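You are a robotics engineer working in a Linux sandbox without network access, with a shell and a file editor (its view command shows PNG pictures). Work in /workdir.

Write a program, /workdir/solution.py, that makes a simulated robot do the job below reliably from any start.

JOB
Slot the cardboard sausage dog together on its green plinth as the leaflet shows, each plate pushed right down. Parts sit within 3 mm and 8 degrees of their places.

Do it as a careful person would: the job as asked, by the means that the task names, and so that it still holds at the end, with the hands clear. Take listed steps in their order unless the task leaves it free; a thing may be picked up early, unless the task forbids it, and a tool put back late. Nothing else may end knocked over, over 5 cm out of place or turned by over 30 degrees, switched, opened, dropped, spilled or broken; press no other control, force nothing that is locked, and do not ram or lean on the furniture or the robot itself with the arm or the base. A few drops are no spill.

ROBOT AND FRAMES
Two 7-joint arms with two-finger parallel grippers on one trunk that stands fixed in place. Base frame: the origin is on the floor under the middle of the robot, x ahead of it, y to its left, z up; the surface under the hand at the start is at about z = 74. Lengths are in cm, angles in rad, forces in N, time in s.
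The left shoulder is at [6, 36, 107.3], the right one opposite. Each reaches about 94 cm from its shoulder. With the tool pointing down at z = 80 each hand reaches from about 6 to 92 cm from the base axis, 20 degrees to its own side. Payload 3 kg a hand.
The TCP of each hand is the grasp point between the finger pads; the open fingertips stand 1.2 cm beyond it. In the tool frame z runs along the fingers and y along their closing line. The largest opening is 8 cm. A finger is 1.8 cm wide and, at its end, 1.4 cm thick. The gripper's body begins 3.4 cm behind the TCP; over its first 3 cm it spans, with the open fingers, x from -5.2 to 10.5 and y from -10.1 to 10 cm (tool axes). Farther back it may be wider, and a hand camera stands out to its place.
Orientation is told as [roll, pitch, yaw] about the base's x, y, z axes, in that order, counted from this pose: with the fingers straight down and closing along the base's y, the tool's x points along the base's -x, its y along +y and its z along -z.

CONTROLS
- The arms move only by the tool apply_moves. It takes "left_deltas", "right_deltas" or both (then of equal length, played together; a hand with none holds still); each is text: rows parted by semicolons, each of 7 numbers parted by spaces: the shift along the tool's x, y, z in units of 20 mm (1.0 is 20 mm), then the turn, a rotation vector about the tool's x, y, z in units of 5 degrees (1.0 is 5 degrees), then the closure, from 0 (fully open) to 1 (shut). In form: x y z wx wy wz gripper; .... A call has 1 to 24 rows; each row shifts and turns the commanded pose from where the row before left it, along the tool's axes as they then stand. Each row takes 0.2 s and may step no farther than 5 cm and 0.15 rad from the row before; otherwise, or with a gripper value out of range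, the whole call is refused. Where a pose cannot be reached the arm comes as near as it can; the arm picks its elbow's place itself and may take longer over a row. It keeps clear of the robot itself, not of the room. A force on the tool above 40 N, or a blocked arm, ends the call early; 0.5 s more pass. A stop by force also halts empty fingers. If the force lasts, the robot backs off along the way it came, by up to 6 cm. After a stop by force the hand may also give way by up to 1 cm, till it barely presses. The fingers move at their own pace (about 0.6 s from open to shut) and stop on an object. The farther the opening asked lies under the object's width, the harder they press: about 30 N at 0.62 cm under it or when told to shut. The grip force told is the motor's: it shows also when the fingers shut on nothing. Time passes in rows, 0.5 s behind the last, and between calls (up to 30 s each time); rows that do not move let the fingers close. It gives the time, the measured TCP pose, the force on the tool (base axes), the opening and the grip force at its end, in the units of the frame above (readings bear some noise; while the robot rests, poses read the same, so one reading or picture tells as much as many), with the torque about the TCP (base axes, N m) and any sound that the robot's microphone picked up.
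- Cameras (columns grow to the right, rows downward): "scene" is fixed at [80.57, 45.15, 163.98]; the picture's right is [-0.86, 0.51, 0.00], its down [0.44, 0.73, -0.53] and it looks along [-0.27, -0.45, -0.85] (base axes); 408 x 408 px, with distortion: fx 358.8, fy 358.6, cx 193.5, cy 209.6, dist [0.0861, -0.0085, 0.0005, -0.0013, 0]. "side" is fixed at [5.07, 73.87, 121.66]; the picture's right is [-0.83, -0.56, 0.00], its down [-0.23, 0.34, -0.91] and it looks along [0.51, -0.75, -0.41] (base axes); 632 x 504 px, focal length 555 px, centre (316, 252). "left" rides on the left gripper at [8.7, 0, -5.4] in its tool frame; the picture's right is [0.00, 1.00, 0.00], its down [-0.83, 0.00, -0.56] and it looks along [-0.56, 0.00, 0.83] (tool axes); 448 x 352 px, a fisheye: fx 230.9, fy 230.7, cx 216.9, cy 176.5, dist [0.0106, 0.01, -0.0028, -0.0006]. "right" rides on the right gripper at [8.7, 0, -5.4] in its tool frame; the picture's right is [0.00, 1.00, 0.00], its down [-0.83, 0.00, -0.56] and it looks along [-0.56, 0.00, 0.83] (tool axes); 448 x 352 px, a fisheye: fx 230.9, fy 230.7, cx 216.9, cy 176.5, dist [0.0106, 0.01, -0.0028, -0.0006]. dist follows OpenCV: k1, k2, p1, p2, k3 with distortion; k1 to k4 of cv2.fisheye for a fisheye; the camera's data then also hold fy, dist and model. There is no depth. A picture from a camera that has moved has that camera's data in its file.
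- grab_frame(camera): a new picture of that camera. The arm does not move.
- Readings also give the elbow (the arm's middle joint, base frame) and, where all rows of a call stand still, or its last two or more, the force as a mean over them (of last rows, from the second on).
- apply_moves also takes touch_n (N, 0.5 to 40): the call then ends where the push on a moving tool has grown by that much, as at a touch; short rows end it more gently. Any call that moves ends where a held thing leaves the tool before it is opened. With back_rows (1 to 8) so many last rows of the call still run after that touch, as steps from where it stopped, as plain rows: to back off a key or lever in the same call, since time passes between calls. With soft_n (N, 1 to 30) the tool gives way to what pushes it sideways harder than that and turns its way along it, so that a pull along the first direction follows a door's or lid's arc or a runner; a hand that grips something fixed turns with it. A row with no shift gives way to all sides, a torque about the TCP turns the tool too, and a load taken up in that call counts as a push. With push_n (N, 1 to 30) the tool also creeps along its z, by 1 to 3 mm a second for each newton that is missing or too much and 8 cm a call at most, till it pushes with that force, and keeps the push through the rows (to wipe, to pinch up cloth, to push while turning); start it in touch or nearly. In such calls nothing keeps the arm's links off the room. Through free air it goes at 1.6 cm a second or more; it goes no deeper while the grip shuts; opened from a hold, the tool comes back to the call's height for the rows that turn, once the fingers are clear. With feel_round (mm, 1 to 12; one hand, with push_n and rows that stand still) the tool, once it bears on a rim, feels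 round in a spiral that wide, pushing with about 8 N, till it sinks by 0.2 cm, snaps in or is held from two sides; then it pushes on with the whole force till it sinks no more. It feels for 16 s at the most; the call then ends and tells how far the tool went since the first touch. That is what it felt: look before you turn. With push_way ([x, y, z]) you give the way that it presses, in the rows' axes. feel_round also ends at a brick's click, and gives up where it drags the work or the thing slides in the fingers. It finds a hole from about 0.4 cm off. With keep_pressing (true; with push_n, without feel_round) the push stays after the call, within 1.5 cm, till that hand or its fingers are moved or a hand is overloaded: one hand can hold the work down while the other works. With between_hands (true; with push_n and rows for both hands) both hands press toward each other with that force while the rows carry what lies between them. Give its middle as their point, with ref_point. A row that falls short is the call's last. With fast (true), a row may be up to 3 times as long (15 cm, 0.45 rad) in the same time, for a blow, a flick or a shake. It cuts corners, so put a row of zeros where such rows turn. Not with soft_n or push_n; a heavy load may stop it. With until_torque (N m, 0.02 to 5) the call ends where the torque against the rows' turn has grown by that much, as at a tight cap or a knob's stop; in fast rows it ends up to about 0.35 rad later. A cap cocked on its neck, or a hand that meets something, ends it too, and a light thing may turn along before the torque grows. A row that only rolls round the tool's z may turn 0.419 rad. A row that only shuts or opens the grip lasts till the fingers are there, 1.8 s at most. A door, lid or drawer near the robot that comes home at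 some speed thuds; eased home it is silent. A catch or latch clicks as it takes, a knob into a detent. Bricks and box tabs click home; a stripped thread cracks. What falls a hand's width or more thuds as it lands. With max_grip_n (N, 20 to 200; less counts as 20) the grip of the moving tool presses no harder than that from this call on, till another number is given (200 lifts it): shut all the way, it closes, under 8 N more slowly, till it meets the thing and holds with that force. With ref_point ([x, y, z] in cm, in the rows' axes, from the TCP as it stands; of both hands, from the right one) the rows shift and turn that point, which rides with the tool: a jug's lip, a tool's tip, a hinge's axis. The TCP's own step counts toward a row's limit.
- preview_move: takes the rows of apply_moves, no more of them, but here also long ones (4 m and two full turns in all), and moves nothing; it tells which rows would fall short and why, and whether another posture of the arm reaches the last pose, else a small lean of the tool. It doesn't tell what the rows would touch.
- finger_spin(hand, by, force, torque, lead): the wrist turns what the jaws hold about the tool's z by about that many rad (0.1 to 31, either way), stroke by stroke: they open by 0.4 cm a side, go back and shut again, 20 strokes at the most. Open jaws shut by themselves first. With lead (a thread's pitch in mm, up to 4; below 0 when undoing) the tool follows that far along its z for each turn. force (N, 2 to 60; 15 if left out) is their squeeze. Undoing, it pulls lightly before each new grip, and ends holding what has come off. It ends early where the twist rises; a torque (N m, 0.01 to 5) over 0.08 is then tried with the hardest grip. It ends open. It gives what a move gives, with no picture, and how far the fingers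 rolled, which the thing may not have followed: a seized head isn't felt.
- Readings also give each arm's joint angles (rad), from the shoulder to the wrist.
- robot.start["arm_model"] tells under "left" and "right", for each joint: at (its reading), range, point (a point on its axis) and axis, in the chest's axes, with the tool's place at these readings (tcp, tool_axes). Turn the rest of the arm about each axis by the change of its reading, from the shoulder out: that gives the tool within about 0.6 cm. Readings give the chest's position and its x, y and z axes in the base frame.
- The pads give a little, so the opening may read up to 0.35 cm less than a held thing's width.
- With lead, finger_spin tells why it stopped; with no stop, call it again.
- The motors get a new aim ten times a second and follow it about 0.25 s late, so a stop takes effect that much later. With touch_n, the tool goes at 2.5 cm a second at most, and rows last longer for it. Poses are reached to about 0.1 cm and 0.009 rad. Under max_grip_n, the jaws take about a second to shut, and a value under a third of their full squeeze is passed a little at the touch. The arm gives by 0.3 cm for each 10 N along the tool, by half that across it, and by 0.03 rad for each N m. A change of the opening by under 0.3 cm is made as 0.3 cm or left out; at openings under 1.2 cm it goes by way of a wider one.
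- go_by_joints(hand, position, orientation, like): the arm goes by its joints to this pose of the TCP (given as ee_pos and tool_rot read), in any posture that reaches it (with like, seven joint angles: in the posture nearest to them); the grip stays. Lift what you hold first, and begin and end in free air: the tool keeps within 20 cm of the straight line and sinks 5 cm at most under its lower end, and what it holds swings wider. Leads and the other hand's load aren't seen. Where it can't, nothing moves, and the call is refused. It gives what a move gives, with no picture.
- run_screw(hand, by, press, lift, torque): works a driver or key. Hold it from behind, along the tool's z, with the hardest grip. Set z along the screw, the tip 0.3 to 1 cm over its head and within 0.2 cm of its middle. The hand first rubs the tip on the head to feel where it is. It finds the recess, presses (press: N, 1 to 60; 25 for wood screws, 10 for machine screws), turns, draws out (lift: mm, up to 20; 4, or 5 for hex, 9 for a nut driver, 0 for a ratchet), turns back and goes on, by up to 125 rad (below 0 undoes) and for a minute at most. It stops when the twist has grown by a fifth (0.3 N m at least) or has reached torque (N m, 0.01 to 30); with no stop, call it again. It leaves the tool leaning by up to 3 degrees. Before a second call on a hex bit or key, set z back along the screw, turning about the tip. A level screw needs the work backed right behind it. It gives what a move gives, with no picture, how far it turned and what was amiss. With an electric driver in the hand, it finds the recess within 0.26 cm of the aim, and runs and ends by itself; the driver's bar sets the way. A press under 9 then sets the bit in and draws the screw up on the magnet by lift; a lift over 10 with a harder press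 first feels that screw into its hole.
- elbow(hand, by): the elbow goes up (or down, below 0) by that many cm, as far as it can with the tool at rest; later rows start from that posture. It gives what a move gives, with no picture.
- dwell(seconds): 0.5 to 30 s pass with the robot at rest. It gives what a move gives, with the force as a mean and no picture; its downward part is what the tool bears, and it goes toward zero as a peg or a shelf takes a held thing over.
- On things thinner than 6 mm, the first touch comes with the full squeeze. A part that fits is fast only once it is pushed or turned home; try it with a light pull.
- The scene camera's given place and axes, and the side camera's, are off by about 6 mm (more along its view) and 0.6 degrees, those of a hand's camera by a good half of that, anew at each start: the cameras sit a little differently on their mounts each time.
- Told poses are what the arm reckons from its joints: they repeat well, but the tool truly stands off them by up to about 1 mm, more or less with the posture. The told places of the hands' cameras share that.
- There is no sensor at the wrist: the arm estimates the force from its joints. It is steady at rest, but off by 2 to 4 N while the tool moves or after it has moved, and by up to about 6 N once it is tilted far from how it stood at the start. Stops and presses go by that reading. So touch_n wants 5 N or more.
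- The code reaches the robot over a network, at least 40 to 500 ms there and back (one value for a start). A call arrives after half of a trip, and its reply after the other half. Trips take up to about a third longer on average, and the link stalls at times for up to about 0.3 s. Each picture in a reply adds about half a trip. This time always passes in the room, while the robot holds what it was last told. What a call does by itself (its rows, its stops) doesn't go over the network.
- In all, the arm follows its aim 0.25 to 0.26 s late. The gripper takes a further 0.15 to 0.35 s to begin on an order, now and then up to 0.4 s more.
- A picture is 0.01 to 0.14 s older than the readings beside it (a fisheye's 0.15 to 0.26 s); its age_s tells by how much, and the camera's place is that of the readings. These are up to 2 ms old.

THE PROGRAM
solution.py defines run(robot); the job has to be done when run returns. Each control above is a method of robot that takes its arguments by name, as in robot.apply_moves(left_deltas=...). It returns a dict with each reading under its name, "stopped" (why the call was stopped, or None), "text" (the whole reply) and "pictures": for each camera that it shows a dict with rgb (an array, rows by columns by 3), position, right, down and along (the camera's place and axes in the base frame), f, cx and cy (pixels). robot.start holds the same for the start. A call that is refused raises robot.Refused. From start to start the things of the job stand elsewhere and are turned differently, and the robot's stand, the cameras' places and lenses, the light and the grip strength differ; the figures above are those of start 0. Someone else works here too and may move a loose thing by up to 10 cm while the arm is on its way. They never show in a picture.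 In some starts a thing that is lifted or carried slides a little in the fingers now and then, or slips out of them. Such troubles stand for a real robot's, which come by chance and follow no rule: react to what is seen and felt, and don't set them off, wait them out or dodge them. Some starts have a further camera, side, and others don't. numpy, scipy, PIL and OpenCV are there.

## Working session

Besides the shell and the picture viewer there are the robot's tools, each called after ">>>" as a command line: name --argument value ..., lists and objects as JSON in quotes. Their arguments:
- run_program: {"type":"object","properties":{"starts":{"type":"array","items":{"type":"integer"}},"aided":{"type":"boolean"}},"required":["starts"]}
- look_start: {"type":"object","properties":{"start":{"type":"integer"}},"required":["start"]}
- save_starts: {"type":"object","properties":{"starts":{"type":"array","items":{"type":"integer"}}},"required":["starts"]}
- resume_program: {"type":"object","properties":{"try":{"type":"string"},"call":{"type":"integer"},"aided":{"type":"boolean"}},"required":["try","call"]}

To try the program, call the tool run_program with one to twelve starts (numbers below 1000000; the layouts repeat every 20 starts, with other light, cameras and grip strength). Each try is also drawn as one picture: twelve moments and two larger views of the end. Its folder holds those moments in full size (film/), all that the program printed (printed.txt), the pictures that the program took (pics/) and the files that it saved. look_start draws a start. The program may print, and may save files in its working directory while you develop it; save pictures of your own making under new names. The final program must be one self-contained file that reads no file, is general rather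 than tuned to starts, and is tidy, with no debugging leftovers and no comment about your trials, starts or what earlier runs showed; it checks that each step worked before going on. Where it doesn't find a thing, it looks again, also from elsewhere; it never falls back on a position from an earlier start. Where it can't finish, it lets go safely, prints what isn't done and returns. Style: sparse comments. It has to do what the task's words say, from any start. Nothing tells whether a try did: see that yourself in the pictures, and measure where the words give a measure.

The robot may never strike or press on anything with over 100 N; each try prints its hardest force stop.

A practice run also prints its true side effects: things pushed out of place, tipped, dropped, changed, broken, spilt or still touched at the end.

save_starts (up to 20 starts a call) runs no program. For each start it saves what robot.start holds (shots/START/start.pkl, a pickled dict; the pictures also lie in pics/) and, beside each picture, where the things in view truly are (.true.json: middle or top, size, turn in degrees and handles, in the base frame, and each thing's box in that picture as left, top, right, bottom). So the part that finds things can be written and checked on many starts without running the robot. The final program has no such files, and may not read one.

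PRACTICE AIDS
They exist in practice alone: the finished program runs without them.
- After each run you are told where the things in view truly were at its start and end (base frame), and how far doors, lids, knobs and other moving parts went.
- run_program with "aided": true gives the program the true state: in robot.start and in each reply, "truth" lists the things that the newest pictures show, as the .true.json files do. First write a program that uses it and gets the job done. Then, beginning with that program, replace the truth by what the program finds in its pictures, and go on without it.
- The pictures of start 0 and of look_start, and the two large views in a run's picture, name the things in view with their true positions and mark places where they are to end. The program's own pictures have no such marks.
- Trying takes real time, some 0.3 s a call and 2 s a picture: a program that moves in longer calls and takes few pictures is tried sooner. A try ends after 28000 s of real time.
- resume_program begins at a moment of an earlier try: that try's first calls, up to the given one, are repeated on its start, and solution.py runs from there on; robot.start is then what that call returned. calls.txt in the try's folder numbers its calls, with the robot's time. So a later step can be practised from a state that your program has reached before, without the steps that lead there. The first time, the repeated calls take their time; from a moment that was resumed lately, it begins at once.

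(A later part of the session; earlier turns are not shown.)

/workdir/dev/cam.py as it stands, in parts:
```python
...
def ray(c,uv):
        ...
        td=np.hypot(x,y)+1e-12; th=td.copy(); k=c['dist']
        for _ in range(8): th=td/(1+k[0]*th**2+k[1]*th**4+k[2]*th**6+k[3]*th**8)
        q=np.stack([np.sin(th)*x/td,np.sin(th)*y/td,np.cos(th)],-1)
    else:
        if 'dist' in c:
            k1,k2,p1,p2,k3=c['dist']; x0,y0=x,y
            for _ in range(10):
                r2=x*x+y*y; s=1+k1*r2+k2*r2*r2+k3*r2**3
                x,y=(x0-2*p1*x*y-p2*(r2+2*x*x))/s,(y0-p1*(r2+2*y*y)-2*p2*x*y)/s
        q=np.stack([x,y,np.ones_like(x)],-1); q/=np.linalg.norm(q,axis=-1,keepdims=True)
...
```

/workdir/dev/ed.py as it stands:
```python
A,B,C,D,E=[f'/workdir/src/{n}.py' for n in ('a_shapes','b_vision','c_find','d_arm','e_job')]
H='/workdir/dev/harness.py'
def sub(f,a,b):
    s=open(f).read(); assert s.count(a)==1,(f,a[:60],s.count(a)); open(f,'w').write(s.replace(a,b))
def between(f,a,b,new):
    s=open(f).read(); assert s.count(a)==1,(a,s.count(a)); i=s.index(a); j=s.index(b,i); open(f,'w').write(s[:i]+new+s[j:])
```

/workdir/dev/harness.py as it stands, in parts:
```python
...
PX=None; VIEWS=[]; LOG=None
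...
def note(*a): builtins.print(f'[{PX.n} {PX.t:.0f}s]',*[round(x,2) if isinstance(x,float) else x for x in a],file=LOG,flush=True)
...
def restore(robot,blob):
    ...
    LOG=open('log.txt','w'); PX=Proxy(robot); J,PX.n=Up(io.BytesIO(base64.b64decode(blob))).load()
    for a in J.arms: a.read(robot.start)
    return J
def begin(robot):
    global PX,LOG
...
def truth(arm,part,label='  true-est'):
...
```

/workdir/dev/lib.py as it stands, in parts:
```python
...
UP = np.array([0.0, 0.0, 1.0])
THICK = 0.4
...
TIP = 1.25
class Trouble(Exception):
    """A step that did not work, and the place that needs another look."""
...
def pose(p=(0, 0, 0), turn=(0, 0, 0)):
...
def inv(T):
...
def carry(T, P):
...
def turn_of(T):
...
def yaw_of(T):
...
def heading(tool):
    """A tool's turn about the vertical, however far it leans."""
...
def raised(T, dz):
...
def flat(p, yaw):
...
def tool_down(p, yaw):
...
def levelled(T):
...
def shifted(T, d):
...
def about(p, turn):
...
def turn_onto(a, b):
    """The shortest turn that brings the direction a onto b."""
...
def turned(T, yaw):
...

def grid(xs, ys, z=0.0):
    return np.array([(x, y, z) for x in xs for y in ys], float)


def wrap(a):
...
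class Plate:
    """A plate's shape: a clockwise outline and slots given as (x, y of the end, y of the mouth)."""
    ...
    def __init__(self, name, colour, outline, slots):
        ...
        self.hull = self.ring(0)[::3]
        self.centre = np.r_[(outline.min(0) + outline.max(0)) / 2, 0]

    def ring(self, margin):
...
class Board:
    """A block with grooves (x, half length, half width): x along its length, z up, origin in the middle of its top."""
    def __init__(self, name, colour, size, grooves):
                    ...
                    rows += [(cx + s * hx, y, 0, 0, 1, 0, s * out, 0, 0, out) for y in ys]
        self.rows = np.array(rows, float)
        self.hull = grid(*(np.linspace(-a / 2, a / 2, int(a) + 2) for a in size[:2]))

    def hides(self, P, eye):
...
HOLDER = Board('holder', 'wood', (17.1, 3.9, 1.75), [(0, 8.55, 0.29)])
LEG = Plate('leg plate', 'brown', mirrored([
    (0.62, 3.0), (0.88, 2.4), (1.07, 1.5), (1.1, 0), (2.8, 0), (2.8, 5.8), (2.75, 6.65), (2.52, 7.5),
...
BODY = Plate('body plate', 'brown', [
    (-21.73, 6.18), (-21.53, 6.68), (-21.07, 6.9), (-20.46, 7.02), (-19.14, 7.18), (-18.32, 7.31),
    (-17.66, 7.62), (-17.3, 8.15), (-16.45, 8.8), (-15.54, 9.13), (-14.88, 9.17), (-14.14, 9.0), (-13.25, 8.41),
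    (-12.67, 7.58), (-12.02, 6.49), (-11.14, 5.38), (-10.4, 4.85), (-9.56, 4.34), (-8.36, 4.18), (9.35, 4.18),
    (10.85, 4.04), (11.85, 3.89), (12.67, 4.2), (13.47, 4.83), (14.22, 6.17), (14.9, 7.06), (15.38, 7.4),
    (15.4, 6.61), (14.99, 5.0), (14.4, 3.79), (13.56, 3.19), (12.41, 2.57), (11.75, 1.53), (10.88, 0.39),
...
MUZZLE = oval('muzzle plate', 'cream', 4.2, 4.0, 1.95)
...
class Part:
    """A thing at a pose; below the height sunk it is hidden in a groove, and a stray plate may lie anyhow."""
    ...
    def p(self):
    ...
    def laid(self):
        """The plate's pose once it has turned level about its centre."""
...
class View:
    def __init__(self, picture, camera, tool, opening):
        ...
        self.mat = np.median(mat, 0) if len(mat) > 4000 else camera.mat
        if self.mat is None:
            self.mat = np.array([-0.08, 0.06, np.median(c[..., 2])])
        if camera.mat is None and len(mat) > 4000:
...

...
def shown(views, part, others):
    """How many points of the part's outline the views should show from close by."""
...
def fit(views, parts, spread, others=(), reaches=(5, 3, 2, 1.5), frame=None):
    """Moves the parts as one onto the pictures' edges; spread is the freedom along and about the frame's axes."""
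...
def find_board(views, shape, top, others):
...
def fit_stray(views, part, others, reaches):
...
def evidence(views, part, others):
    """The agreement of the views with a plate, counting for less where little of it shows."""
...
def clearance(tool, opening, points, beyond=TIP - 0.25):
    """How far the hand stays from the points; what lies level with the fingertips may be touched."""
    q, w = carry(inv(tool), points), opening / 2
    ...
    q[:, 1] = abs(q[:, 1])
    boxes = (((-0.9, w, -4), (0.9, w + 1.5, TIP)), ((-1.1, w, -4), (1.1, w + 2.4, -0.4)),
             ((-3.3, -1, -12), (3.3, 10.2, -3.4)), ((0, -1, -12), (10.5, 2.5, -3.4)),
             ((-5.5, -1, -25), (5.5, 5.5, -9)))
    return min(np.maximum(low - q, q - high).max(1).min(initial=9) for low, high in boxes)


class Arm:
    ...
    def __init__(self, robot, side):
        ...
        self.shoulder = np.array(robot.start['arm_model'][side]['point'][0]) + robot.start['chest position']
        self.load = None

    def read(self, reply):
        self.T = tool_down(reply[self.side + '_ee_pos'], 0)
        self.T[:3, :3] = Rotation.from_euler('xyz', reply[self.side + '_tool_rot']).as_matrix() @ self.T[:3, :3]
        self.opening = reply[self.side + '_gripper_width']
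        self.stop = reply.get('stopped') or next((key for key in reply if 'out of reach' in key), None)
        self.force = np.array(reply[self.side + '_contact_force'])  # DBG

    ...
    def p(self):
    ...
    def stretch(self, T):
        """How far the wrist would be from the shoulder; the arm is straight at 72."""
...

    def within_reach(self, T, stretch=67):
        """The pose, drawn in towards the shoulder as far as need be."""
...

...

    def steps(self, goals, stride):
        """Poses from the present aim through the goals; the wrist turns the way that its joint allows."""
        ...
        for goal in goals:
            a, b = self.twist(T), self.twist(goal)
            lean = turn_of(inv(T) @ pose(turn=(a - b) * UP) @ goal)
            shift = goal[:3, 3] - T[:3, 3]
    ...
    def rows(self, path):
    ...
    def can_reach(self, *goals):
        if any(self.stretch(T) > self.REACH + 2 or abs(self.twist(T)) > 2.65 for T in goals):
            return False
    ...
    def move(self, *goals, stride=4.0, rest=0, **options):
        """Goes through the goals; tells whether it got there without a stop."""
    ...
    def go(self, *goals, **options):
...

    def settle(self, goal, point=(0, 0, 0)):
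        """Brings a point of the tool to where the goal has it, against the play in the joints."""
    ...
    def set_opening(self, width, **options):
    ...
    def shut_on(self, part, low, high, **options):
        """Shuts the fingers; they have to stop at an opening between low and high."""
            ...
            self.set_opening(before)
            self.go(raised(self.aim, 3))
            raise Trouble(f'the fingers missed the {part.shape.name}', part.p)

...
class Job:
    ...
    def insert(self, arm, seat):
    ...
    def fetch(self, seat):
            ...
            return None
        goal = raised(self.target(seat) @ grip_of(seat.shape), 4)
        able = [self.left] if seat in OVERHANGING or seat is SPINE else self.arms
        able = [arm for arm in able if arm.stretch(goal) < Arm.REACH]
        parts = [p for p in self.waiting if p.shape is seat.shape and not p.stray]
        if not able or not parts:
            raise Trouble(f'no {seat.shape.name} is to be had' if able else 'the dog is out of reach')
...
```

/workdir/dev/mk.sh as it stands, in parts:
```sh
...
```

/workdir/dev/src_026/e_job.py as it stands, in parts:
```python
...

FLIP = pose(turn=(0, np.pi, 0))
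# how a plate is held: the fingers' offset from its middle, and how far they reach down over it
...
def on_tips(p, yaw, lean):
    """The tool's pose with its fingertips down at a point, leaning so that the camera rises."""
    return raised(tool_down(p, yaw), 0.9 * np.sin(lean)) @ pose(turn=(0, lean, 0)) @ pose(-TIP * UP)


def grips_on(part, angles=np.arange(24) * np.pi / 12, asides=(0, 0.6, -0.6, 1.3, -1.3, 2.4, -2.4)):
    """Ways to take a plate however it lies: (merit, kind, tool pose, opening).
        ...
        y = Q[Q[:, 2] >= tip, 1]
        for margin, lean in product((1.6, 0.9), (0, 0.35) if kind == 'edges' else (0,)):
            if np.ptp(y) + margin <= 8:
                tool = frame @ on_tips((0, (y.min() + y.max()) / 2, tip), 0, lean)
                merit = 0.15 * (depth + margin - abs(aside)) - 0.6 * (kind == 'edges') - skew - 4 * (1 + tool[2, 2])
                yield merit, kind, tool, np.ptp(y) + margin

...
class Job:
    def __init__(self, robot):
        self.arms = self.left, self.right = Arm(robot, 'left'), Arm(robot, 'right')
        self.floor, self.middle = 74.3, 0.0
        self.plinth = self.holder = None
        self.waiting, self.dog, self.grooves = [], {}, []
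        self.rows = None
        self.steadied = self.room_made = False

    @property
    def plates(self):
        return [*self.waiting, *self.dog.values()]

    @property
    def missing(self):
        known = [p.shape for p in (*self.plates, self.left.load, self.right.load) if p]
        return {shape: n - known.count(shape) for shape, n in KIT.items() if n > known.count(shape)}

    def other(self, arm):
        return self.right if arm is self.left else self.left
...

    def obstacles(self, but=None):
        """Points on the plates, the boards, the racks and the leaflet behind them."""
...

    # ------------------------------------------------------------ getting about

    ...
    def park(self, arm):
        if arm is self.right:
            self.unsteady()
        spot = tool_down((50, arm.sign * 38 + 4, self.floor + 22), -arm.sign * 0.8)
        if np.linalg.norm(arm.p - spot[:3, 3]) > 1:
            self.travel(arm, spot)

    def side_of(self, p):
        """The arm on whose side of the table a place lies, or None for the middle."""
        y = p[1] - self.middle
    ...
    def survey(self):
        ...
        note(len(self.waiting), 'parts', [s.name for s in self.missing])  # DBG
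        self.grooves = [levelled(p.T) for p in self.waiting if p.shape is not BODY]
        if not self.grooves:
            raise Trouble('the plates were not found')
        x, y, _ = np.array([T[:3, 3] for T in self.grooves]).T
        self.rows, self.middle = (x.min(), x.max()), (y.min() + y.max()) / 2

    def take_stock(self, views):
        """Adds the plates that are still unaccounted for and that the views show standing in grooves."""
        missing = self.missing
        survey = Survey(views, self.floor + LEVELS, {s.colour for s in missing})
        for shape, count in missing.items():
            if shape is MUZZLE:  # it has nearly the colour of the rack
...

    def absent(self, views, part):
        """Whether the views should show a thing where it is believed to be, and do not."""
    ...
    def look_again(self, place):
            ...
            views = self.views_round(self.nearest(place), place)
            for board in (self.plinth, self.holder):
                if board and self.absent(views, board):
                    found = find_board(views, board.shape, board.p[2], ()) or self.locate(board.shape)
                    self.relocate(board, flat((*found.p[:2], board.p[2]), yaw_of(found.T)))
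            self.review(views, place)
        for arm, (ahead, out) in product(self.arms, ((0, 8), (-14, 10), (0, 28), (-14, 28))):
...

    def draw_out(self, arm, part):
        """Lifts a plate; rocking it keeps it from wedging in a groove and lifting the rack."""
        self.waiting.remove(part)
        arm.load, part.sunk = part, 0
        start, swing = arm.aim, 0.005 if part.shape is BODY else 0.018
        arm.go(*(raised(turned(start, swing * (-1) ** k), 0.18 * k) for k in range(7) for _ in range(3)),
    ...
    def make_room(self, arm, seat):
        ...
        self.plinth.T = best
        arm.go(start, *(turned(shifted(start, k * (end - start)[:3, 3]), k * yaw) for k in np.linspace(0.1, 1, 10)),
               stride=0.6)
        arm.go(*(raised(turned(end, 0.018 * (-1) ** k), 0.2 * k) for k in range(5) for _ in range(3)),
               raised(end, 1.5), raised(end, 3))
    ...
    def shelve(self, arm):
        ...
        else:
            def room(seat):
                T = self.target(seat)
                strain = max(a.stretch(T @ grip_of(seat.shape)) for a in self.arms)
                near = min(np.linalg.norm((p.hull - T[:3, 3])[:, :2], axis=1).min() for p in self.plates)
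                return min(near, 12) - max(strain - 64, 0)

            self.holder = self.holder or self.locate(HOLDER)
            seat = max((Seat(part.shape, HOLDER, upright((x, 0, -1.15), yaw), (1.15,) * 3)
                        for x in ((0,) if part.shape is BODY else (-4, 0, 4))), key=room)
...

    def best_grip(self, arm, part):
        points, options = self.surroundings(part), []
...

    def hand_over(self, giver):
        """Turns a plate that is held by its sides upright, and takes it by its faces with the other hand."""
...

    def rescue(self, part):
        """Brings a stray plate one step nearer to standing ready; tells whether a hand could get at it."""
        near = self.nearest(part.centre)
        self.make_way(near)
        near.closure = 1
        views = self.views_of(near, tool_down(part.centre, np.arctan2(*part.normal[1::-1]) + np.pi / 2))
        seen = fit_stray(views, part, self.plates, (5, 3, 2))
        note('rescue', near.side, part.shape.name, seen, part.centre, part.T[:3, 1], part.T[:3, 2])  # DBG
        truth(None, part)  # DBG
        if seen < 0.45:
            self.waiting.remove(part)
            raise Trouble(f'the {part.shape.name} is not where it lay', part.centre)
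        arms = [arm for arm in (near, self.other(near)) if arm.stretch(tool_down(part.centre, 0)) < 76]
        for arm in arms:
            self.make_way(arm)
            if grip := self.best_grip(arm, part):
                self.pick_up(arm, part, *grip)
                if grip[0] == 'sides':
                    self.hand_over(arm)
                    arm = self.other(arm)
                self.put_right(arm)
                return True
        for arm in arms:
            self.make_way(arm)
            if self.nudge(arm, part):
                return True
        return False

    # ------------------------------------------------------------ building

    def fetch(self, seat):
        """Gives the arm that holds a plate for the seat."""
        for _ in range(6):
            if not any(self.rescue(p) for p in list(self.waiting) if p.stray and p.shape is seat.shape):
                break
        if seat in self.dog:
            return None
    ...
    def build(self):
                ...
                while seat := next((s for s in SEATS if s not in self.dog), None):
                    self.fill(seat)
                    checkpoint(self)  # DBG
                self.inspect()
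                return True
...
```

```bash
cd /workdir; PYTHONPATH=dev python3 - <<'E'
from ed import *
# shapes
sub(A,"        self.hull = grid(*(np.linspace(-a / 2, a / 2, int(a) + 2) for a in size[:2]))\n",
"        self.hull = np.vstack([grid(*(np.linspace(-a / 2, a / 2, int(a) + 2) for a in size[:2])), self.rows[:, :3]])\n")
sub(A,"LEG = Plate(","RACK = Board('rack', 'wood', (25.3, 17.3, 1.4), [])\nLEG = Plate(")
sub(A,"        self.centre = np.r_[","        skin = np.vstack([self.ring(0.1)[::4], self.face[::23]])\n        self.skin = np.vstack([skin + 2 * THICK * side * UP / 2 for side in (1, -1)])\n        self.centre = np.r_[")
sub(A,"skin + 2 * THICK * side * UP / 2","skin + side * THICK * UP")
sub(A,"        self.rows = np.array(rows, float)\n        self.hull =","        self.rows = np.array(rows, float)\n        self.hull =")
sub(A,"self.rows[:, :3]])\n","self.rows[:, :3]])\n        self.skin = self.hull\n")
sub(A,"""    @property
    def normal(self):""","""    @property
    def skin(self):
        \"\"\"Points that a passing hand has to stay clear of.\"\"\"
        return carry(self.T, self.shape.skin)

    @property
    def normal(self):""")
sub(A,"def grid(xs, ys","""def slid(T, shift, yaw, steps=10):
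    \"\"\"The poses on the way as something slides over the table and turns.\"\"\"
    return [turned(shifted(T, k * np.asarray(shift)), k * yaw) for k in np.arange(1, steps + 1) / steps]


def grid(xs, ys""")
# arm
between(D,"    boxes = (","    return min(np.maximum","""    boxes = (((-0.9, w, -4), (0.9, w + 1.5, TIP)), ((-1.1, w, -4), (1.1, w + 2.4, -0.4)),
             ((-3.3, -1, -25), (3.3, 10.2, -3.4)), ((0, -1, -25), (10.5, 2, -3.4)),
             ((-5.3, -1, -25), (0, 1.6, -4.3)), ((-5.5, -1, -25), (5.5, 5.5, -9)))
""")
sub(D,"How far the hand stays from the points; what","How far a hand that comes along its fingers stays from the points; what")
sub(D,"""; what lies level with the fingertips may be touched.\"\"\"""",""" that lie above its fingertips.\"\"\"""")
sub(D,"        self.load = None\n\n    def read","        self.posture = self.joints\n        self.load = None\n\n    def read")
sub(D,"        self.opening = reply[self.side + '_gripper_width']\n","        self.opening, self.joints = reply[self.side + '_gripper_width'], np.array(reply[self.side + '_joint angles'])\n")
between(D,"    def within_reach","    def steps",'''    def neutral(self, T):
        """The heading at which the wrist is in the middle of its range."""
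        x, y, _ = carry(T, -20.7 * UP) - self.shoulder
        return np.arctan2(y, x) - 0.785 * self.sign

    def twist(self, T):
        return wrap(heading(T) - self.neutral(T))

    def strain(self, T):
        """Zero for a pose that is easy to reach; it grows towards the limits of the arm and the wrist."""
        return max(self.stretch(T) - 64, 0) + 15 * max(abs(self.twist(T)) - 2.3, 0)

    def within_reach(self, T, stretch=67):
        """The pose, drawn in towards the shoulder and turned as far as need be."""
        way = (self.shoulder - T[:3, 3]) * (1, 1, 0)
        while self.stretch(T) > stretch:
            T = shifted(T, way / np.linalg.norm(way))
        return turned(T, np.clip(self.twist(T), -2.5, 2.5) - self.twist(T))

''')
sub(D,"            a, b = self.twist(T), self.twist(goal)\n","            a, b = (self.neutral(X) + self.twist(X) for X in (T, goal))\n")
sub(D,"self.stretch(T) > self.REACH + 2 or abs(self.twist(T)) > 2.65 for T in goals","self.strain(T) > 7 for T in goals")
sub(D,"    def settle(self",'''    def unwind(self):
        """Takes the posture of the start again if the shoulder's joints have wound up; this needs free air."""
        if abs(self.joints - self.posture)[[0, 2]].max() > 1.8:
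            note('unwind', self.side, self.joints)  # DBG
            with suppress(self.robot.Refused):
                self.read(self.robot.go_by_joints(hand=self.side, position=self.p.tolist(), like=self.posture.tolist(),
                                                  orientation=[0.0, 0.0, float(wrap(heading(self.T)))]))
                self.aim = self.T
            note('unwound', self.joints, self.stop, self.p)  # DBG

    def settle(self''')
sub(D,"            self.go(raised(self.aim, 3))\n","            self.go(self.aim @ pose(-3 * UP))\n")

# job
sub(E,"    return raised(tool_down(p, yaw), 0.9 * np.sin(lean)) @","    return raised(tool_down(p, yaw), 0.9 * abs(np.sin(lean))) @")
sub(E,"def grips_on(part, angles=np.arange(24) * np.pi / 12, asides=(0, 0.6, -0.6, 1.3, -1.3, 2.4, -2.4)):",'''def run_in(tool):
    """The poses, upright and then leaning, from which a hand comes in along its fingers."""
    start = tool @ pose(-(8 + 20 * (1 + tool[2, 2])) * UP)
    return tool_down(start[:3, 3] + 3 * UP, heading(tool)), start


def grips_on(part, angles=np.arange(24) * np.pi / 12, asides=(0, 0.6, -0.6, 1.3, -1.3, 2.4, -2.4), leans=LEANS):''')
sub(E,"product((1.6, 0.9), (0, 0.35) if kind == 'edges' else (0,)):\n            if np.ptp(y) + margin <= 8:","product((1.6, 0.9), leans[:1] if kind == 'faces' else leans):\n            if np.ptp(y) + margin <= 8:")
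sub(E,"""                merit = 0.15 * (depth + margin - abs(aside)) - 0.6 * (kind == 'edges') - skew - 4 * (1 + tool[2, 2])
                yield merit, kind, tool, np.ptp(y) + margin""","""                how = 'edges' if lean else kind
                merit = 0.15 * (depth + margin - abs(aside)) - (how == 'edges') - skew - 4 * (1 + tool[2, 2])
                yield merit, how, tool, np.ptp(y) + margin""")
sub(E,"FLIP = pose(","LEANS = (0, -0.22, 0.35, 0.75)\nFLIP = pose(")
sub(E,"""        self.floor, self.middle = 74.3, 0.0
        self.plinth = self.holder = None
        self.waiting, self.dog, self.grooves = [], {}, []
        self.rows = None
""","""        self.floor = 74.3
        self.plinth = self.holder = self.mat = self.dog_place = None
        self.waiting, self.dog = [], {}
        self.racks, self.grooves, self.tried = [], [], []
""")
sub(E,"""    @property
    def missing(self):""","""    @property
    def boards(self):
        return [p for p in (self.plinth, self.holder, *self.racks) if p]

    @property
    def middle(self):
        return self.mat[1, 3]

    @property
    def missing(self):""")
between(E,"    def obstacles(self","    # ------------------------------------------------------------ getting about",'''    def obstacles(self, *but):
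        """Points on the plates, the boards and the leaflet behind them."""
        leaflet = [carry(self.mat, grid([18.5 + 0.25 * z], np.arange(-23, 22), z)) for z in range(24)]
        return np.vstack([*leaflet, *(p.skin for p in (*self.plates, *self.boards) if p not in but)])

    def surroundings(self, part):
        """The obstacles and the table round a plate."""
        points, span = self.obstacles(part), np.arange(-13, 13.1, 1.3)
        near = points[np.linalg.norm((points - part.centre)[:, :2], axis=1) < (34 if part.shape is BODY else 24)]
        return np.vstack([near, grid(part.centre[0] + span, part.centre[1] + span, self.floor)])

    def ground(self, P):
        """The height of the mat, or of a board on it, under each point."""
        z = np.full(len(P), self.floor)
        for board in self.boards:
            z[np.all(abs(carry(inv(board.T), P)[:, :2]) < board.shape.size[:2] / 2, 1)] = board.p[2]
        return z

    def on_mat(self, p):
        x, y, _ = carry(inv(self.mat), p)
        return -14 < x < 15 and abs(y) < 36

''')
sub(E,"            self.travel(arm, spot)\n","            self.travel(arm, spot)\n            if not arm.load:\n                arm.unwind()\n")
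between(E,"        self.grooves = [levelled","    def take_stock",'''        self.grooves = [levelled(p.T) for p in self.waiting if p.shape is not BODY]
        racks = [[T for T in self.grooves if arm.sign * (T[1, 3] - self.plinth.p[1]) > 0] for arm in self.arms]
        if not all(racks):
            raise Trouble('the plates were not found')
        frame = flat((0, 0, self.floor), np.mean([yaw_of(T) for T in self.grooves]) + np.pi / 2)
        for places in racks:
            P = carry(inv(frame), [T[:3, 3] for T in places])
            self.racks.append(Part(RACK, frame @ pose((*(P.min(0) + P.max(0))[:2] / 2, RACK.size[2]))))
        self.mat = shifted(frame, (self.racks[0].p + self.racks[1].p) * (0.5, 0.5, 0))

''')
sub(E,"                if not self.grooves:\n                    self.survey()","                if self.mat is None:\n                    self.survey()")
sub(E,"""            for board in (self.plinth, self.holder):
                if board and self.absent(views, board):
                    found = find_board(views, board.shape, board.p[2], ()) or self.locate(board.shape)
                    self.relocate(board, flat((*found.p[:2], board.p[2]), yaw_of(found.T)))
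""","""            for board in (self.plinth, self.holder):
                if board and not self.follow(views, board):
                    found = find_board(views, board.shape, board.p[2], ()) or self.locate(board.shape)
                    self.relocate(board, flat((*found.p[:2], board.p[2]), yaw_of(found.T)))
""")
sub(E,"    def absent(self",'''    def follow(self, views, board):
        """Follows a board, and the dog if that stands on it, over a small shift; False if it has gone."""
        if shown(views, board, self.plates) < 60:
            return True
        group = [board, self.dog[SPINE]] if board is self.plinth and SPINE in self.dog else [board]
        others, options = [p for p in self.plates if p not in group], []
        for reaches in ((3, 2, 1.5), (14, 10, 6, 3, 2, 1.5)):
            copies = [Part(p.shape, p.T) for p in group]
            seen = fit(views, copies, (0.6, 0.6, 0.01, 0.001, 0.001, 0.05), others, reaches)
            options.append((seen - 0.01 * len(reaches), copies[0].T))
        seen, T = max(options, key=lambda option: option[0])
        note('   follow', board.shape.name, [round(o[0], 2) for o in options], (inv(board.T) @ T)[:3, 3], turn_of(inv(board.T) @ T) * 57.3)  # DBG
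        if seen > 0.35:
            self.relocate(board, flat((*T[:2, 3], board.p[2]), yaw_of(T)))
        return seen > 0.35

    def absent(self''')
sub(E,'''    def draw_out(self, arm, part):
        """Lifts a plate; rocking it keeps it from wedging in a groove and lifting the rack."""
        self.waiting.remove(part)
        arm.load, part.sunk = part, 0
''','''    def draw_out(self, arm, part, *way):
        """Lifts a plate; rocking it keeps it from wedging in a groove and lifting the rack."""
        self.waiting.remove(part)
        arm.load, part.sunk = part, 0
        arm.go(*way, stride=0.6)
''')
sub(E,"""        arm.go(start, *(turned(shifted(start, k * (end - start)[:3, 3]), k * yaw) for k in np.linspace(0.1, 1, 10)),
               stride=0.6)
""","""        arm.go(start, *slid(start, (end - start)[:3, 3], yaw), stride=0.6)
""")
between(E,"            def room(seat):","            self.holder = self.holder or",'''            def room(seat):
                T = self.target(seat)
                tool = T @ grip_of(seat.shape)
                near = min(np.linalg.norm((p.hull - T[:3, 3])[:, :2], axis=1).min() for p in self.plates)
                tight = max(0.3 - clearance(tool, 2, self.obstacles(self.holder)), 0)
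                return min(near, 12) - max(max(a.stretch(tool) for a in self.arms) - 64, 0) - 10 * tight

''')
between(E,"    def best_grip(self","    def hand_over(self",'''    def novelty(self, tool):
        """Zero for a new way of getting at a plate, and less for each time that it was tried before."""
        changes = [inv(T) @ tool for T in self.tried]
        return -1.5 * sum(np.linalg.norm(d[:3, 3]) < 1 and np.linalg.norm(turn_of(d)) < 0.2 for d in changes)

    def ways_out(self, part, points):
        """The level shifts after which nothing is in the way of lifting a plate, the short ones first."""
        plate, tall = cKDTree(carry(part.T, part.shape.face[::2])), points[points[:, 2] > self.floor + 1.9]

        def free(P, shifts):
            met = [np.sum(plate.query(P - d, distance_upper_bound=0.4)[0] < 0.4) for d in (0.4 * UP, *shifts)]
            return max(met) <= 1.3 * met[0] + 1

        sunk = np.any(part.hull[:, 2] < self.ground(part.hull) - 0.5)
        shifts = [0 * UP] + [flat(0 * UP, k * np.pi / 6)[:3, 0] * r for r in (1.5, 3, 5, 7) for k in range(12)]
        return [s for s in shifts[:1 if sunk else None]
                if free(points, np.linspace(0, s, 12) + 0.4 * UP) and free(tall, s + np.linspace(UP, 12 * UP, 23))]

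    def best_grip(self, part):
        """The arm, the kind of grip, its pose and opening and the way out that suit a stray plate best; or None."""
        points, options = self.surroundings(part), []
        ways = self.ways_out(part, points)
        for merit, kind, tool, opening in grips_on(part):
            if (room := clearance(tool, opening, points)) > 0.15:
                merit += min(room, 0.6) + self.novelty(tool)
                options += [(merit - 0.2 * arm.strain(tool) - 0.01 * arm.stretch(tool) - 0.05 * abs(arm.twist(tool)),
                             arm, kind, tool, opening) for arm in self.arms if arm.strain(tool) < 7]
        note('   options', len(options), 'ways', len(ways))  # DBG
        for _, arm, kind, tool, opening in sorted(options, key=lambda option: -option[0])[:80]:
            for shift in ways:
                path = [*run_in(tool), tool, *(shifted(tool, shift + z * UP) for z in (0.4, 2, 4, 6, 9, 12))]
                if all(clearance(T, opening, points) > 0.1 for T in path):
                    self.make_way(arm)
                    if arm.can_reach(*path):
                        return arm, kind, tool, opening, shift
                    break
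        return None

    def approach(self, arm, tool, short):
        """Comes in along the fingers of a hand that may lean, and stays short of the pose."""
        self.tried.append(tool)
        above, start = run_in(tool)
        self.travel(arm, above)
        arm.go(start, tool @ pose(-short * UP), stride=1.5, rest=1)

    def back_out(self, arm):
        arm.go(*run_in(arm.aim)[::-1], stride=1.5)

    def pick_up(self, part, arm, kind, tool, opening, shift):
        """Takes a stray plate as it lies."""
        note('  grip', arm.side, part.shape.name, kind, tool[:3, 3], tool[:3, 2], heading(tool), opening, shift)  # DBG
        arm.closure = 1 - opening / 8
        self.approach(arm, tool, TIP + 1 - carry(inv(tool), part.hull)[:, 2].min())
        arm.settle(arm.aim)
        if not arm.move(tool @ pose((0 if kind == 'faces' else 0.25) * UP), stride=0.3, touch_n=6):
            arm.go(arm.aim @ pose(-0.06 * UP))
        note('  down', (inv(tool) @ arm.T)[2, 3], arm.stop)  # DBG
        if (inv(tool) @ arm.T)[2, 3] < -0.55:
            self.back_out(arm)
            raise Trouble(f'the fingers do not get down beside the {part.shape.name}', part.centre)
        if kind == 'faces':
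            arm.shut_on(part, 0.25, 0.6, max_grip_n=200)
            low, centre, jaw = part.hull[:, 2].min(), part.centre, arm.T[:3, 1]
            part.T = about(centre, turn_onto(part.normal, jaw * np.sign(part.normal @ jaw))) @ part.T
            part.T = shifted(part.T, jaw * ((arm.p - centre) @ jaw) + (low - part.hull[:, 2].min()) * UP)
        else:
            arm.shut_on(part, opening - 3, opening - 0.3, max_grip_n=20)
        note('  shut', arm.opening)  # DBG
        part.held = inv(arm.T) @ part.T
        self.draw_out(arm, part, *(shifted(arm.aim, 0.4 * UP + k * shift) for k in (0, 1) if shift.any()))
        arm.go(raised(arm.aim, 8), raised(tool_down(arm.p, heading(arm.T)), 11), stride=2)

    def shifts_of(self, part, points):
        """Ways in which a plate can slide, those that end where there is room to grip it first."""
        low, high = part.hull[:, 2].min(), part.hull[:, 2].max()
        shadow = cKDTree(carry(part.T, part.shape.face[::3])[:, :2])
        things = points[(points[:, 2] > self.floor + 0.5) & (points[:, 2] < high + 0.3)]
        grips = list(grips_on(Part(part.shape, part.laid()), np.arange(12) * np.pi / 6, (0,), LEANS[:2]))

        def met(shift):
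            return things[shadow.query((things - shift)[:, :2], distance_upper_bound=0.5)[0] < 0.5, 2]

        options, at_first = [], np.sum(met(0) > low + 0.3)
        for length, angle in product((1.5, 3, 5, 7, 10), np.arange(24) * np.pi / 12):
            shift = flat((0, 0, 0), angle)[:3, 0] * length
            blocked = any(np.sum(met(k * shift) > low + 0.3) > at_first * (k < 1) for k in (0.15, 0.3, 0.5, 0.75, 1))
            if self.on_mat(part.centre + shift) and not blocked:
                there = shift + (met(shift).max(initial=self.floor) + THICK / 2 - part.centre[2]) * UP
                rooms = [(merit, clearance(shifted(tool, there), width, points)) for merit, _, tool, width in grips]
                gains = [merit + min(room, 1.5) - 0.06 * length for merit, room in rooms if room > 0.2]
                options.append((max(gains, default=0.06 * length - 3), shift))
        return [shift for _, shift in sorted(options, key=lambda option: -option[0])]

    def pushes_on(self, part):
        """Ways to push a plate along by its edge: the shift, and the poses of the shut fingers."""
        points, face = self.surroundings(part), carry(part.T, part.shape.face)
        for shift in self.shifts_of(part, points):
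            frame = flat(part.centre * (1, 1, 0), np.arctan2(shift[1], shift[0]))
            Q, P, length = carry(inv(frame), face), carry(inv(frame), points), np.linalg.norm(shift)
            Q = Q[abs(Q[:, 1]) < 1.6]
            back, _, height = Q[Q[:, 0].argmin()]
            below = (abs(P[:, 1]) < 2) & (P[:, 0] > back - 4) & (P[:, 0] < back + length) & (P[:, 2] < height)
            tip = (back - 2.1, 0, P[below, 2].max(initial=self.floor) + 0.1)
            for lean, k in product(LEANS, (0, 6, 3, 9, 1, 5, 7, 11, 2, 4, 8, 10)):
                start = frame @ on_tips(tip, k * np.pi / 6, lean)
                path = [shifted(start, t * shift) for t in np.linspace(0, 1 + 1 / length, 6)]
                if (all(clearance(T, 0, points) > 0.2 for T in (*path, *run_in(start), *run_in(path[-1])))
                        and clearance(start, 0, part.skin) > 0.1 and not self.novelty(start)):
                    yield shift, path

    def nudge(self, part):
        """Pushes a plate that cannot be gripped to a better place; tells whether there was a way."""
        for shift, path in self.pushes_on(part):
            start = path[0]
            arm = min(self.arms, key=lambda a: max(a.strain(T) for T in path) + 0.01 * a.stretch(start))
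            if arm.strain(start) < 7:
                self.make_way(arm)
                if arm.can_reach(*run_in(start), *path):
                    break
        else:
            return False
        note('nudge', arm.side, part.shape.name, part.centre, shift, start[:3, 3], start[:3, 2], heading(start))  # DBG
        arm.closure = 1
        self.approach(arm, start, 1.5)
        self.waiting.remove(part)
        touched = not arm.move(start @ pose(0.3 * UP), stride=0.3, touch_n=6)
        rise = arm.p[2] - start[2, 3] + 0.1 if touched else 0
        arm.go(raised(start, rise))
        arm.move(raised(path[-1], rise), stride=0.45, touch_n=8)
        note('  nudged', touched, rise, arm.p - path[-1][:3, 3], arm.stop, arm.force)  # DBG
        self.back_out(arm)
        self.look_again(part.centre + shift)
        return True

    def slide_dog(self, T):
        """Takes the dog by its tail and slides it, with the plinth, until that stands at T."""
        body, plinth = self.dog[SPINE], self.plinth
        arm = self.nearest(carry(body.T, (14, 0, 0)))
        grips = [levelled(body.T) @ pose((14, 3.4 + TIP, 0), (np.pi / 2, 0, 0)) @ flat(0 * UP, a) for a in (0, np.pi)]
        grip = min(grips, key=lambda G: abs(arm.twist(G)))
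        self.make_way(arm)
        arm.closure = 0.7
        self.approach(arm, grip, 0)
        arm.settle(grip)
        arm.shut_on(body, 0.25, 0.6, max_grip_n=200)
        way = slid(plinth.T, T[:3, 3] - plinth.p, wrap(yaw_of(T) - yaw_of(plinth.T)), 16)
        arm.go(*(X @ inv(plinth.T) @ grip for X in way), stride=0.8, rest=2)
        note('  slid', arm.force, arm.opening)  # DBG
        self.relocate(plinth, T)
        arm.set_opening(2.4)
        self.back_out(arm)
        if not self.follow(self.views_round(arm, plinth.p), plinth):
            raise Trouble('the dog is not where it was slid to', plinth.p)
        truth(None, self.dog[SPINE])  # DBG

    def step_aside(self, part):
        """Slides the dog away from a plate on the table that it hems in; tells whether that gained anything."""
        plinth = self.plinth
        if SPINE not in self.dog or self.ground(part.centre[None])[0] == plinth.p[2] < part.centre[2] > self.floor + 9:
            return False
        moving = [plinth, *self.dog.values()]
        dog = carry(inv(plinth.T), np.vstack([p.skin[::2] for p in moving]))
        rest = cKDTree(self.obstacles(*moving))

        def met(T):
            return np.sum(rest.query(carry(T, dog), distance_upper_bound=0.7)[0] < 0.7)

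        def gain(T):
            gap = np.linalg.norm((carry(T, dog) - part.centre)[:, :2], axis=1).min()
            to_holder = abs(carry(inv(T), carry(self.holder.T, [(-4, 0, 0), (4, 0, 0)]))[:, 1]).max()
            return min(gap, 9) - max(13.5 - to_holder, 0) - 0.1 * np.linalg.norm(T[:3, 3] - plinth.p)

        ways = [slid(plinth.T, (x, y, 0), yaw, 6)
                for x, y, yaw in product((-4, -2, 0, 2, 4), (-4, -2, 0, 2, 4), np.radians(np.arange(-24, 25, 6)))]
        for way in sorted(ways, key=lambda way: -gain(way[-1])):
            if gain(way[-1]) < gain(plinth.T) + 1.5:
                break
            if max(map(met, way)) <= met(plinth.T) and not met(way[-1]):
                note('step aside', gain(plinth.T), gain(way[-1]), way[-1][:3, 3] - plinth.p, np.degrees(yaw_of(way[-1]) - yaw_of(plinth.T)))  # DBG
                self.dog_place = plinth.T
                self.waiting.remove(part)
                self.slide_dog(way[-1])
                self.look_again(part.centre)
                return True
        return False

    def lay_flat(self, arm):
        """Lays the held plate down where there is room to take it by its sides."""
        part, points, options = arm.load, self.obstacles(), []
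        self.make_way(arm)
        spots = carry(self.mat, grid(np.arange(-12, 13, 1.5), np.arange(-33, 34, 1.5)))
        spots[:, 2] = self.ground(spots)
        higher = {z: cKDTree(points[points[:, 2] > z + 0.2, :2]) for z in set(spots[:, 2])}
        free = np.array([min(higher[p[2]].query(p[:2])[0], 8) - arm.strain(tool_down(p + UP, arm.neutral(pose(p))))
                         - (p[2] > self.floor) * (4 if part.shape is MUZZLE else 1) for p in spots])
        for side in (1, -1):
            tool = tool_down((0, 0, 0), 0)
            normal = side * (tool @ part.held)[:3, 2]
            if normal[2] < -0.1:
                continue
            fall = turn_onto(normal, UP)
            tilt = 0.6 * fall / np.linalg.norm(fall) if normal[2] < 0.6 else 0 * fall
            tool = pose(turn=tilt) @ tool
            hull = carry(tool @ part.held, part.shape.hull)
            lying = Part(part.shape, about(hull[hull[:, 2].argmin()], fall - tilt) @ tool @ part.held)
            origin = lying.centre
            while clearance(tool, 8, grid(range(-12, 13), range(-12, 13), origin[2] - 0.6), 9) < 0.15:
                origin[2] -= 0.2
            lying.T = shifted(lying.T, origin - lying.centre - 0.5 * UP)
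            _, _, pinch, opening = next(grips_on(lying, (0,)))
            for k, yaw in product(np.argsort(-free)[:150], np.arange(12) * np.pi / 6):
                spot = spots[k]
                W = flat(spot + 0.7 * UP, yaw) @ pose(-origin)
                outline = carry(W, lying.hull)
                if np.any(self.ground(0.7 * outline + 0.3 * spot) != spot[2]):
                    continue
                near = points[np.linalg.norm((points - spot)[:, :2], axis=1) < 24]
                rooms = [higher[spot[2]].query(outline[:, :2])[0].min(), clearance(W @ tool, min(arm.opening + 3, 8), near),
                         clearance(W @ pinch, opening, near)]
                strain = arm.strain(W @ tool) + min(a.strain(W @ pinch) for a in self.arms)
                options.append((2 * min(*rooms, 1.5) + 0.3 * free[k] - strain + self.novelty(W @ tool), W @ tool, spot))
        options.sort(key=lambda option: -option[0])
        goal, spot = next((o[1:] for o in options[:40] if arm.can_reach(*run_in(o[1]), o[1])), options[0][1:])
        note('lay flat', spot, goal[:3, 2], heading(goal), options[0][0])  # DBG
        self.approach(arm, goal, 5)
        arm.move(goal, stride=0.5, touch_n=6)
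        arm.set_opening(min(arm.opening + 3, 8))
        arm.go(arm.aim @ pose(-3 * UP), stride=0.7)
        self.back_out(arm)
        self.look_again(spot)

''')
between(E,"    def rescue(self","    # ------------------------------------------------------------ building",'''    def rescue(self, part):
        """Brings a stray plate one step nearer to standing ready; tells whether there was a way."""
        arm, copy = self.nearest(part.centre), Part(part.shape, part.T)
        self.make_way(arm)
        arm.closure = 1
        views = self.views_of(arm, tool_down(part.centre, np.arctan2(part.normal[1], part.normal[0] + 0.1) + np.pi / 2))
        others = [p for p in self.plates if p is not part]
        fit_stray(views, copy, others, (5, 3, 2))
        note('rescue', arm.side, part.shape.name, evidence(views, copy, others), copy.centre, copy.T[:3, 1], copy.T[:3, 2])  # DBG
        truth(None, copy)  # DBG
        if evidence(views, copy, others) > 0.55:
            part.T = copy.T
        elif self.absent(views, part):
            self.waiting.remove(part)
            raise Trouble(f'the {part.shape.name} is not where it lay', part.centre)
        grip = self.best_grip(part)
        if not grip:
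            return self.step_aside(part) or self.nudge(part)
        arm, kind = grip[:2]
        self.pick_up(part, *grip)
        if kind == 'sides':
            self.hand_over(arm)
            arm = self.other(arm)
        self.put_right(arm)
        return True

''')
sub(E,"""        for _ in range(6):
            if not any(self.rescue(p) for p in list(self.waiting) if p.stray and p.shape is seat.shape):
                break
""","""        for _ in range(8):
            parts = [p for p in self.waiting if p.shape is seat.shape]
            if any(not p.stray and not self.side_of(p.p) for p in parts) or not any(self.rescue(p) for p in parts if p.stray):
                break
        if self.dog_place is not None:
            T, self.dog_place = self.dog_place, None
            self.slide_dog(T)
""")
sub(E,"""        self.unsteady()
        if trouble.place is not None or self.missing:""","""        self.unsteady()
        for arm in self.arms:
            if 'reach' in str(arm.stop):
                arm.move(raised(turned(arm.T, -0.3 * arm.twist(arm.T)), 1))
            if not arm.load and -0.995 < arm.T[2, 2] < -0.5:
                self.back_out(arm)
        if trouble.place is not None or self.missing:""")
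sub(E,"""                    self.fill(seat)
""","""                    self.fill(seat)
                    self.tried.clear()
""")
E
grep -n "straighten\|self.rows\b\|on_table\|but=" src/e_job.py; dev/mk.sh
```

```text
(no output)
```

```bash
cd /workdir; PYTHONPATH=dev python3 - <<'E'
from ed import *
sub(E,"""        plinth = self.plinth
        if SPINE not in self.dog or self.ground(part.centre[None])[0] == plinth.p[2] < part.centre[2] > self.floor + 9:
            return False
""","""        plinth = self.plinth
        rides = self.ground(part.centre[None])[0] == plinth.p[2] and part.hull[:, 2].min() > self.floor + 1
        if rides or SPINE not in self.dog:
            return False
""")
sub(E,"                self.dog_place = plinth.T\n","                if self.dog_place is None:\n                    self.dog_place = plinth.T\n")
sub(E,"""        self.grooves = [levelled(p.T) for p in self.waiting if p.shape is not BODY]
""","""        self.grooves = [levelled(p.T) for p in self.waiting if p.shape is not BODY]
        self.place_racks()

    def place_racks(self):
        \"\"\"Tells from the plates in them where the racks stand, and the mat between them.\"\"\"
""")
between(E,"        for _ in range(8):\n            parts =","        goal = raised(self.target(seat) @ grip_of","""        for _ in range(8):
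            parts = [p for p in self.waiting if p.shape is seat.shape]
            shelved = any(not p.stray and not self.side_of(p.p) for p in parts)
            if shelved or not any(self.rescue(p) for p in parts if p.stray):
                break
        parts = [p for p in self.waiting if p.shape is seat.shape and not p.stray]
        if self.dog_place is not None and (parts or seat in self.dog):
            self.slide_dog(self.dog_place)
            self.dog_place = None
        if seat in self.dog:
            return None
""")
sub(E,"""        parts = [p for p in self.waiting if p.shape is seat.shape and not p.stray]
        if not able or""","        if not able or")
sub(H,"    for a in J.arms: a.read(robot.start)\n","    for a in J.arms: a.read(robot.start)\n    migrate(J)\n")
sub(H,"def begin(robot):","""def migrate(J):
    if 'mat' not in J.__dict__:
        J.racks=[]; J.tried=[]; J.dog_place=None; J.place_racks()
        for a in J.arms: a.posture=np.array([0.25,0,0.09,2.2,0,0.95,0.3])
    for a in J.arms: a.robot=PX
def begin(robot):""")
E
dev/mk.sh; cat > dev/plan.py <<'E'
import sys; sys.path.insert(0,'/workdir/dev')
from off import *
np.set_printoptions(precision=2)
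lib.truth=lambda *a:0
class Go(Exception): pass
def stop(*a,**k): raise Go()
Arm.can_reach=lambda a,*g: all(a.strain(T)<=7 for T in g)
Job.make_way=lambda *a:0; Job.approach=stop; Job.slide_dog=stop
def job(f):
    J,n=ld(f)
    if 'mat' not in J.__dict__: J.racks=[]; J.tried=[]; J.dog_place=None; J.place_racks()
    return J
if __name__=='__main__':
  for a in sys.argv[1:]:
    run,n=a.split(':'); f=sorted(glob.glob(f'runs/{run}/ck_*.pkl'))[-1] if not n else f'runs/{run}/ck_{int(n):04d}.pkl'
    J=job(f)
    for p in [p for p in J.waiting if p.stray]:
        t=time.time(); print('==',run,f[-8:-4],'dog',len(J.dog),p.shape.name,'in plinth',carry(inv(J.plinth.T),p.centre),'n',p.normal)
        try:
            g=J.best_grip(p)
            if g: J.pick_up(p,*g)
            else: print('no way',J.step_aside(p) or J.nudge(p))
        except Go: print('   %.1fs'%(time.time()-t))
E
python3 dev/plan.py 026_start{102,103,104,107,108,109,110,111,113}: 2>&1 | cut -c1-200
```

```text
== 026_start102 0374 dog 1 leg plate in plinth [ 14.18 -12.04  -1.07] n [0.03 0.03 1.  ]
   options 0 ways 0
nudge right leg plate [48.42 -6.4  74.88] [-1.3  -0.75  0.  ] [54.32 -3.   76.12] [-0.19 -0.11 -0.98] 3.6651914291880914
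   2.7s
== 026_start103 0810 dog 15 ear plate in plinth [-21.51  -4.15  -1.2 ] n [-0.03  0.03  1.  ]
   options 0 ways 0
step aside 2.6357002297997827 9.0 [ 0. -0.  0.] -23.999999999999982
   0.4s
== 026_start104 0382 dog 11 head plate in plinth [-14.83  -4.2   -0.32] n [-0.01  0.29  0.96]
   options 0 ways 16
step aside 2.167172089437484 7.032103385809178 [ 2. -4.  0.] -11.999999999999991
   0.9s
== 026_start107 0296 dog 9 blue rib in plinth [-16.37 -20.64  -1.19] n [0.02 0.04 1.  ]
   options 918 ways 49
  grip left blue rib sides [40.47 25.24 75.84] [ 0.  0. -1.] 1.065032584237466 6.401488069278537 [0. 0. 0.]
   0.7s
== 026_start109 0571 dog 11 head plate in plinth [-11.43  -3.05   2.58] n [0.43 0.9  0.  ]
   options 0 ways 17
no way False
== 026_start110 0287 dog 5 red rib in plinth [3.08 3.08 0.33] n [-0.03 -0.01  1.  ]
   options 0 ways 17
no way False
== 026_start111 0177 dog 1 leg plate in plinth [ 8.25  8.38 -1.13] n [ 0.07 -0.    1.  ]
   options 0 ways 43
nudge right leg plate [71.46 -6.15 74.86] [ -0. -10.   0.] [71.46  0.25 75.92] [ 0.  0. -1.] -4.440892098500626e-16
   2.0s
== 026_start113 0438 dog 10 collar in plinth [-15.01   2.57   1.83] n [-0.04  1.    0.02]
   options 0 ways 17
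step aside 2.1801355579892285 6.610459145006954 [ 4. -4.  0.] -23.999999999999996
   0.5s
```

```bash
cd /workdir; cat > /tmp/t.py <<'E'
import sys; sys.path.insert(0,'/workdir/dev')
from off import *
out=[]
for k in (2,5,17):
    st=pickle.load(open(f'shots/{k}/start.pkl','rb')); pic=st['pictures']['scene']
    tr=json.load(open(f'shots/{k}/pics/000_scene.true.json')); tr=tr if isinstance(tr,list) else next(v for v in tr.values() if isinstance(v,list))
    ps=[t for t in tr if 'plinth' not in t['name'] and 'body' not in t['name']]
    yaw=np.radians(ps[0]['yaw']+90); Q=carry(inv(flat((0,0,0),yaw)),[t['centre'] for t in ps]); c=carry(flat((0,0,0),yaw),(Q.min(0)+Q.max(0))/2)
    T=flat((*c[:2],74.6),yaw); im=np.array(pic['rgb']).copy(); im=cv2.resize(im,None,fx=1.2,fy=1.2)
    for lean,col in ((0.25,(255,0,255)),(0.5,(0,255,0)),(0.75,(0,255,255))):
        P=[(19.5+lean*z,y,z) for y in (-21,19) for z in range(0,25,4)]
        q=(carry(T,P)-pic['position'])@np.array([pic[k] for k in('right','down','along')]).T
        uv=cv2.projectPoints(q,np.zeros(3),np.zeros(3),np.array([[pic['f'],0,pic['cx']],[0,pic.get('fy',pic['f']),pic['cy']],[0,0,1.]]),np.array(pic.get('dist',[0]*5),float))[0][:,0]
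        for u in uv: cv2.circle(im,tuple((u*1.2).astype(int).tolist()),2,col,-1)
    out.append(im)
sheet(out)
E
python3 /tmp/t.py
```

```text
(no output)
```

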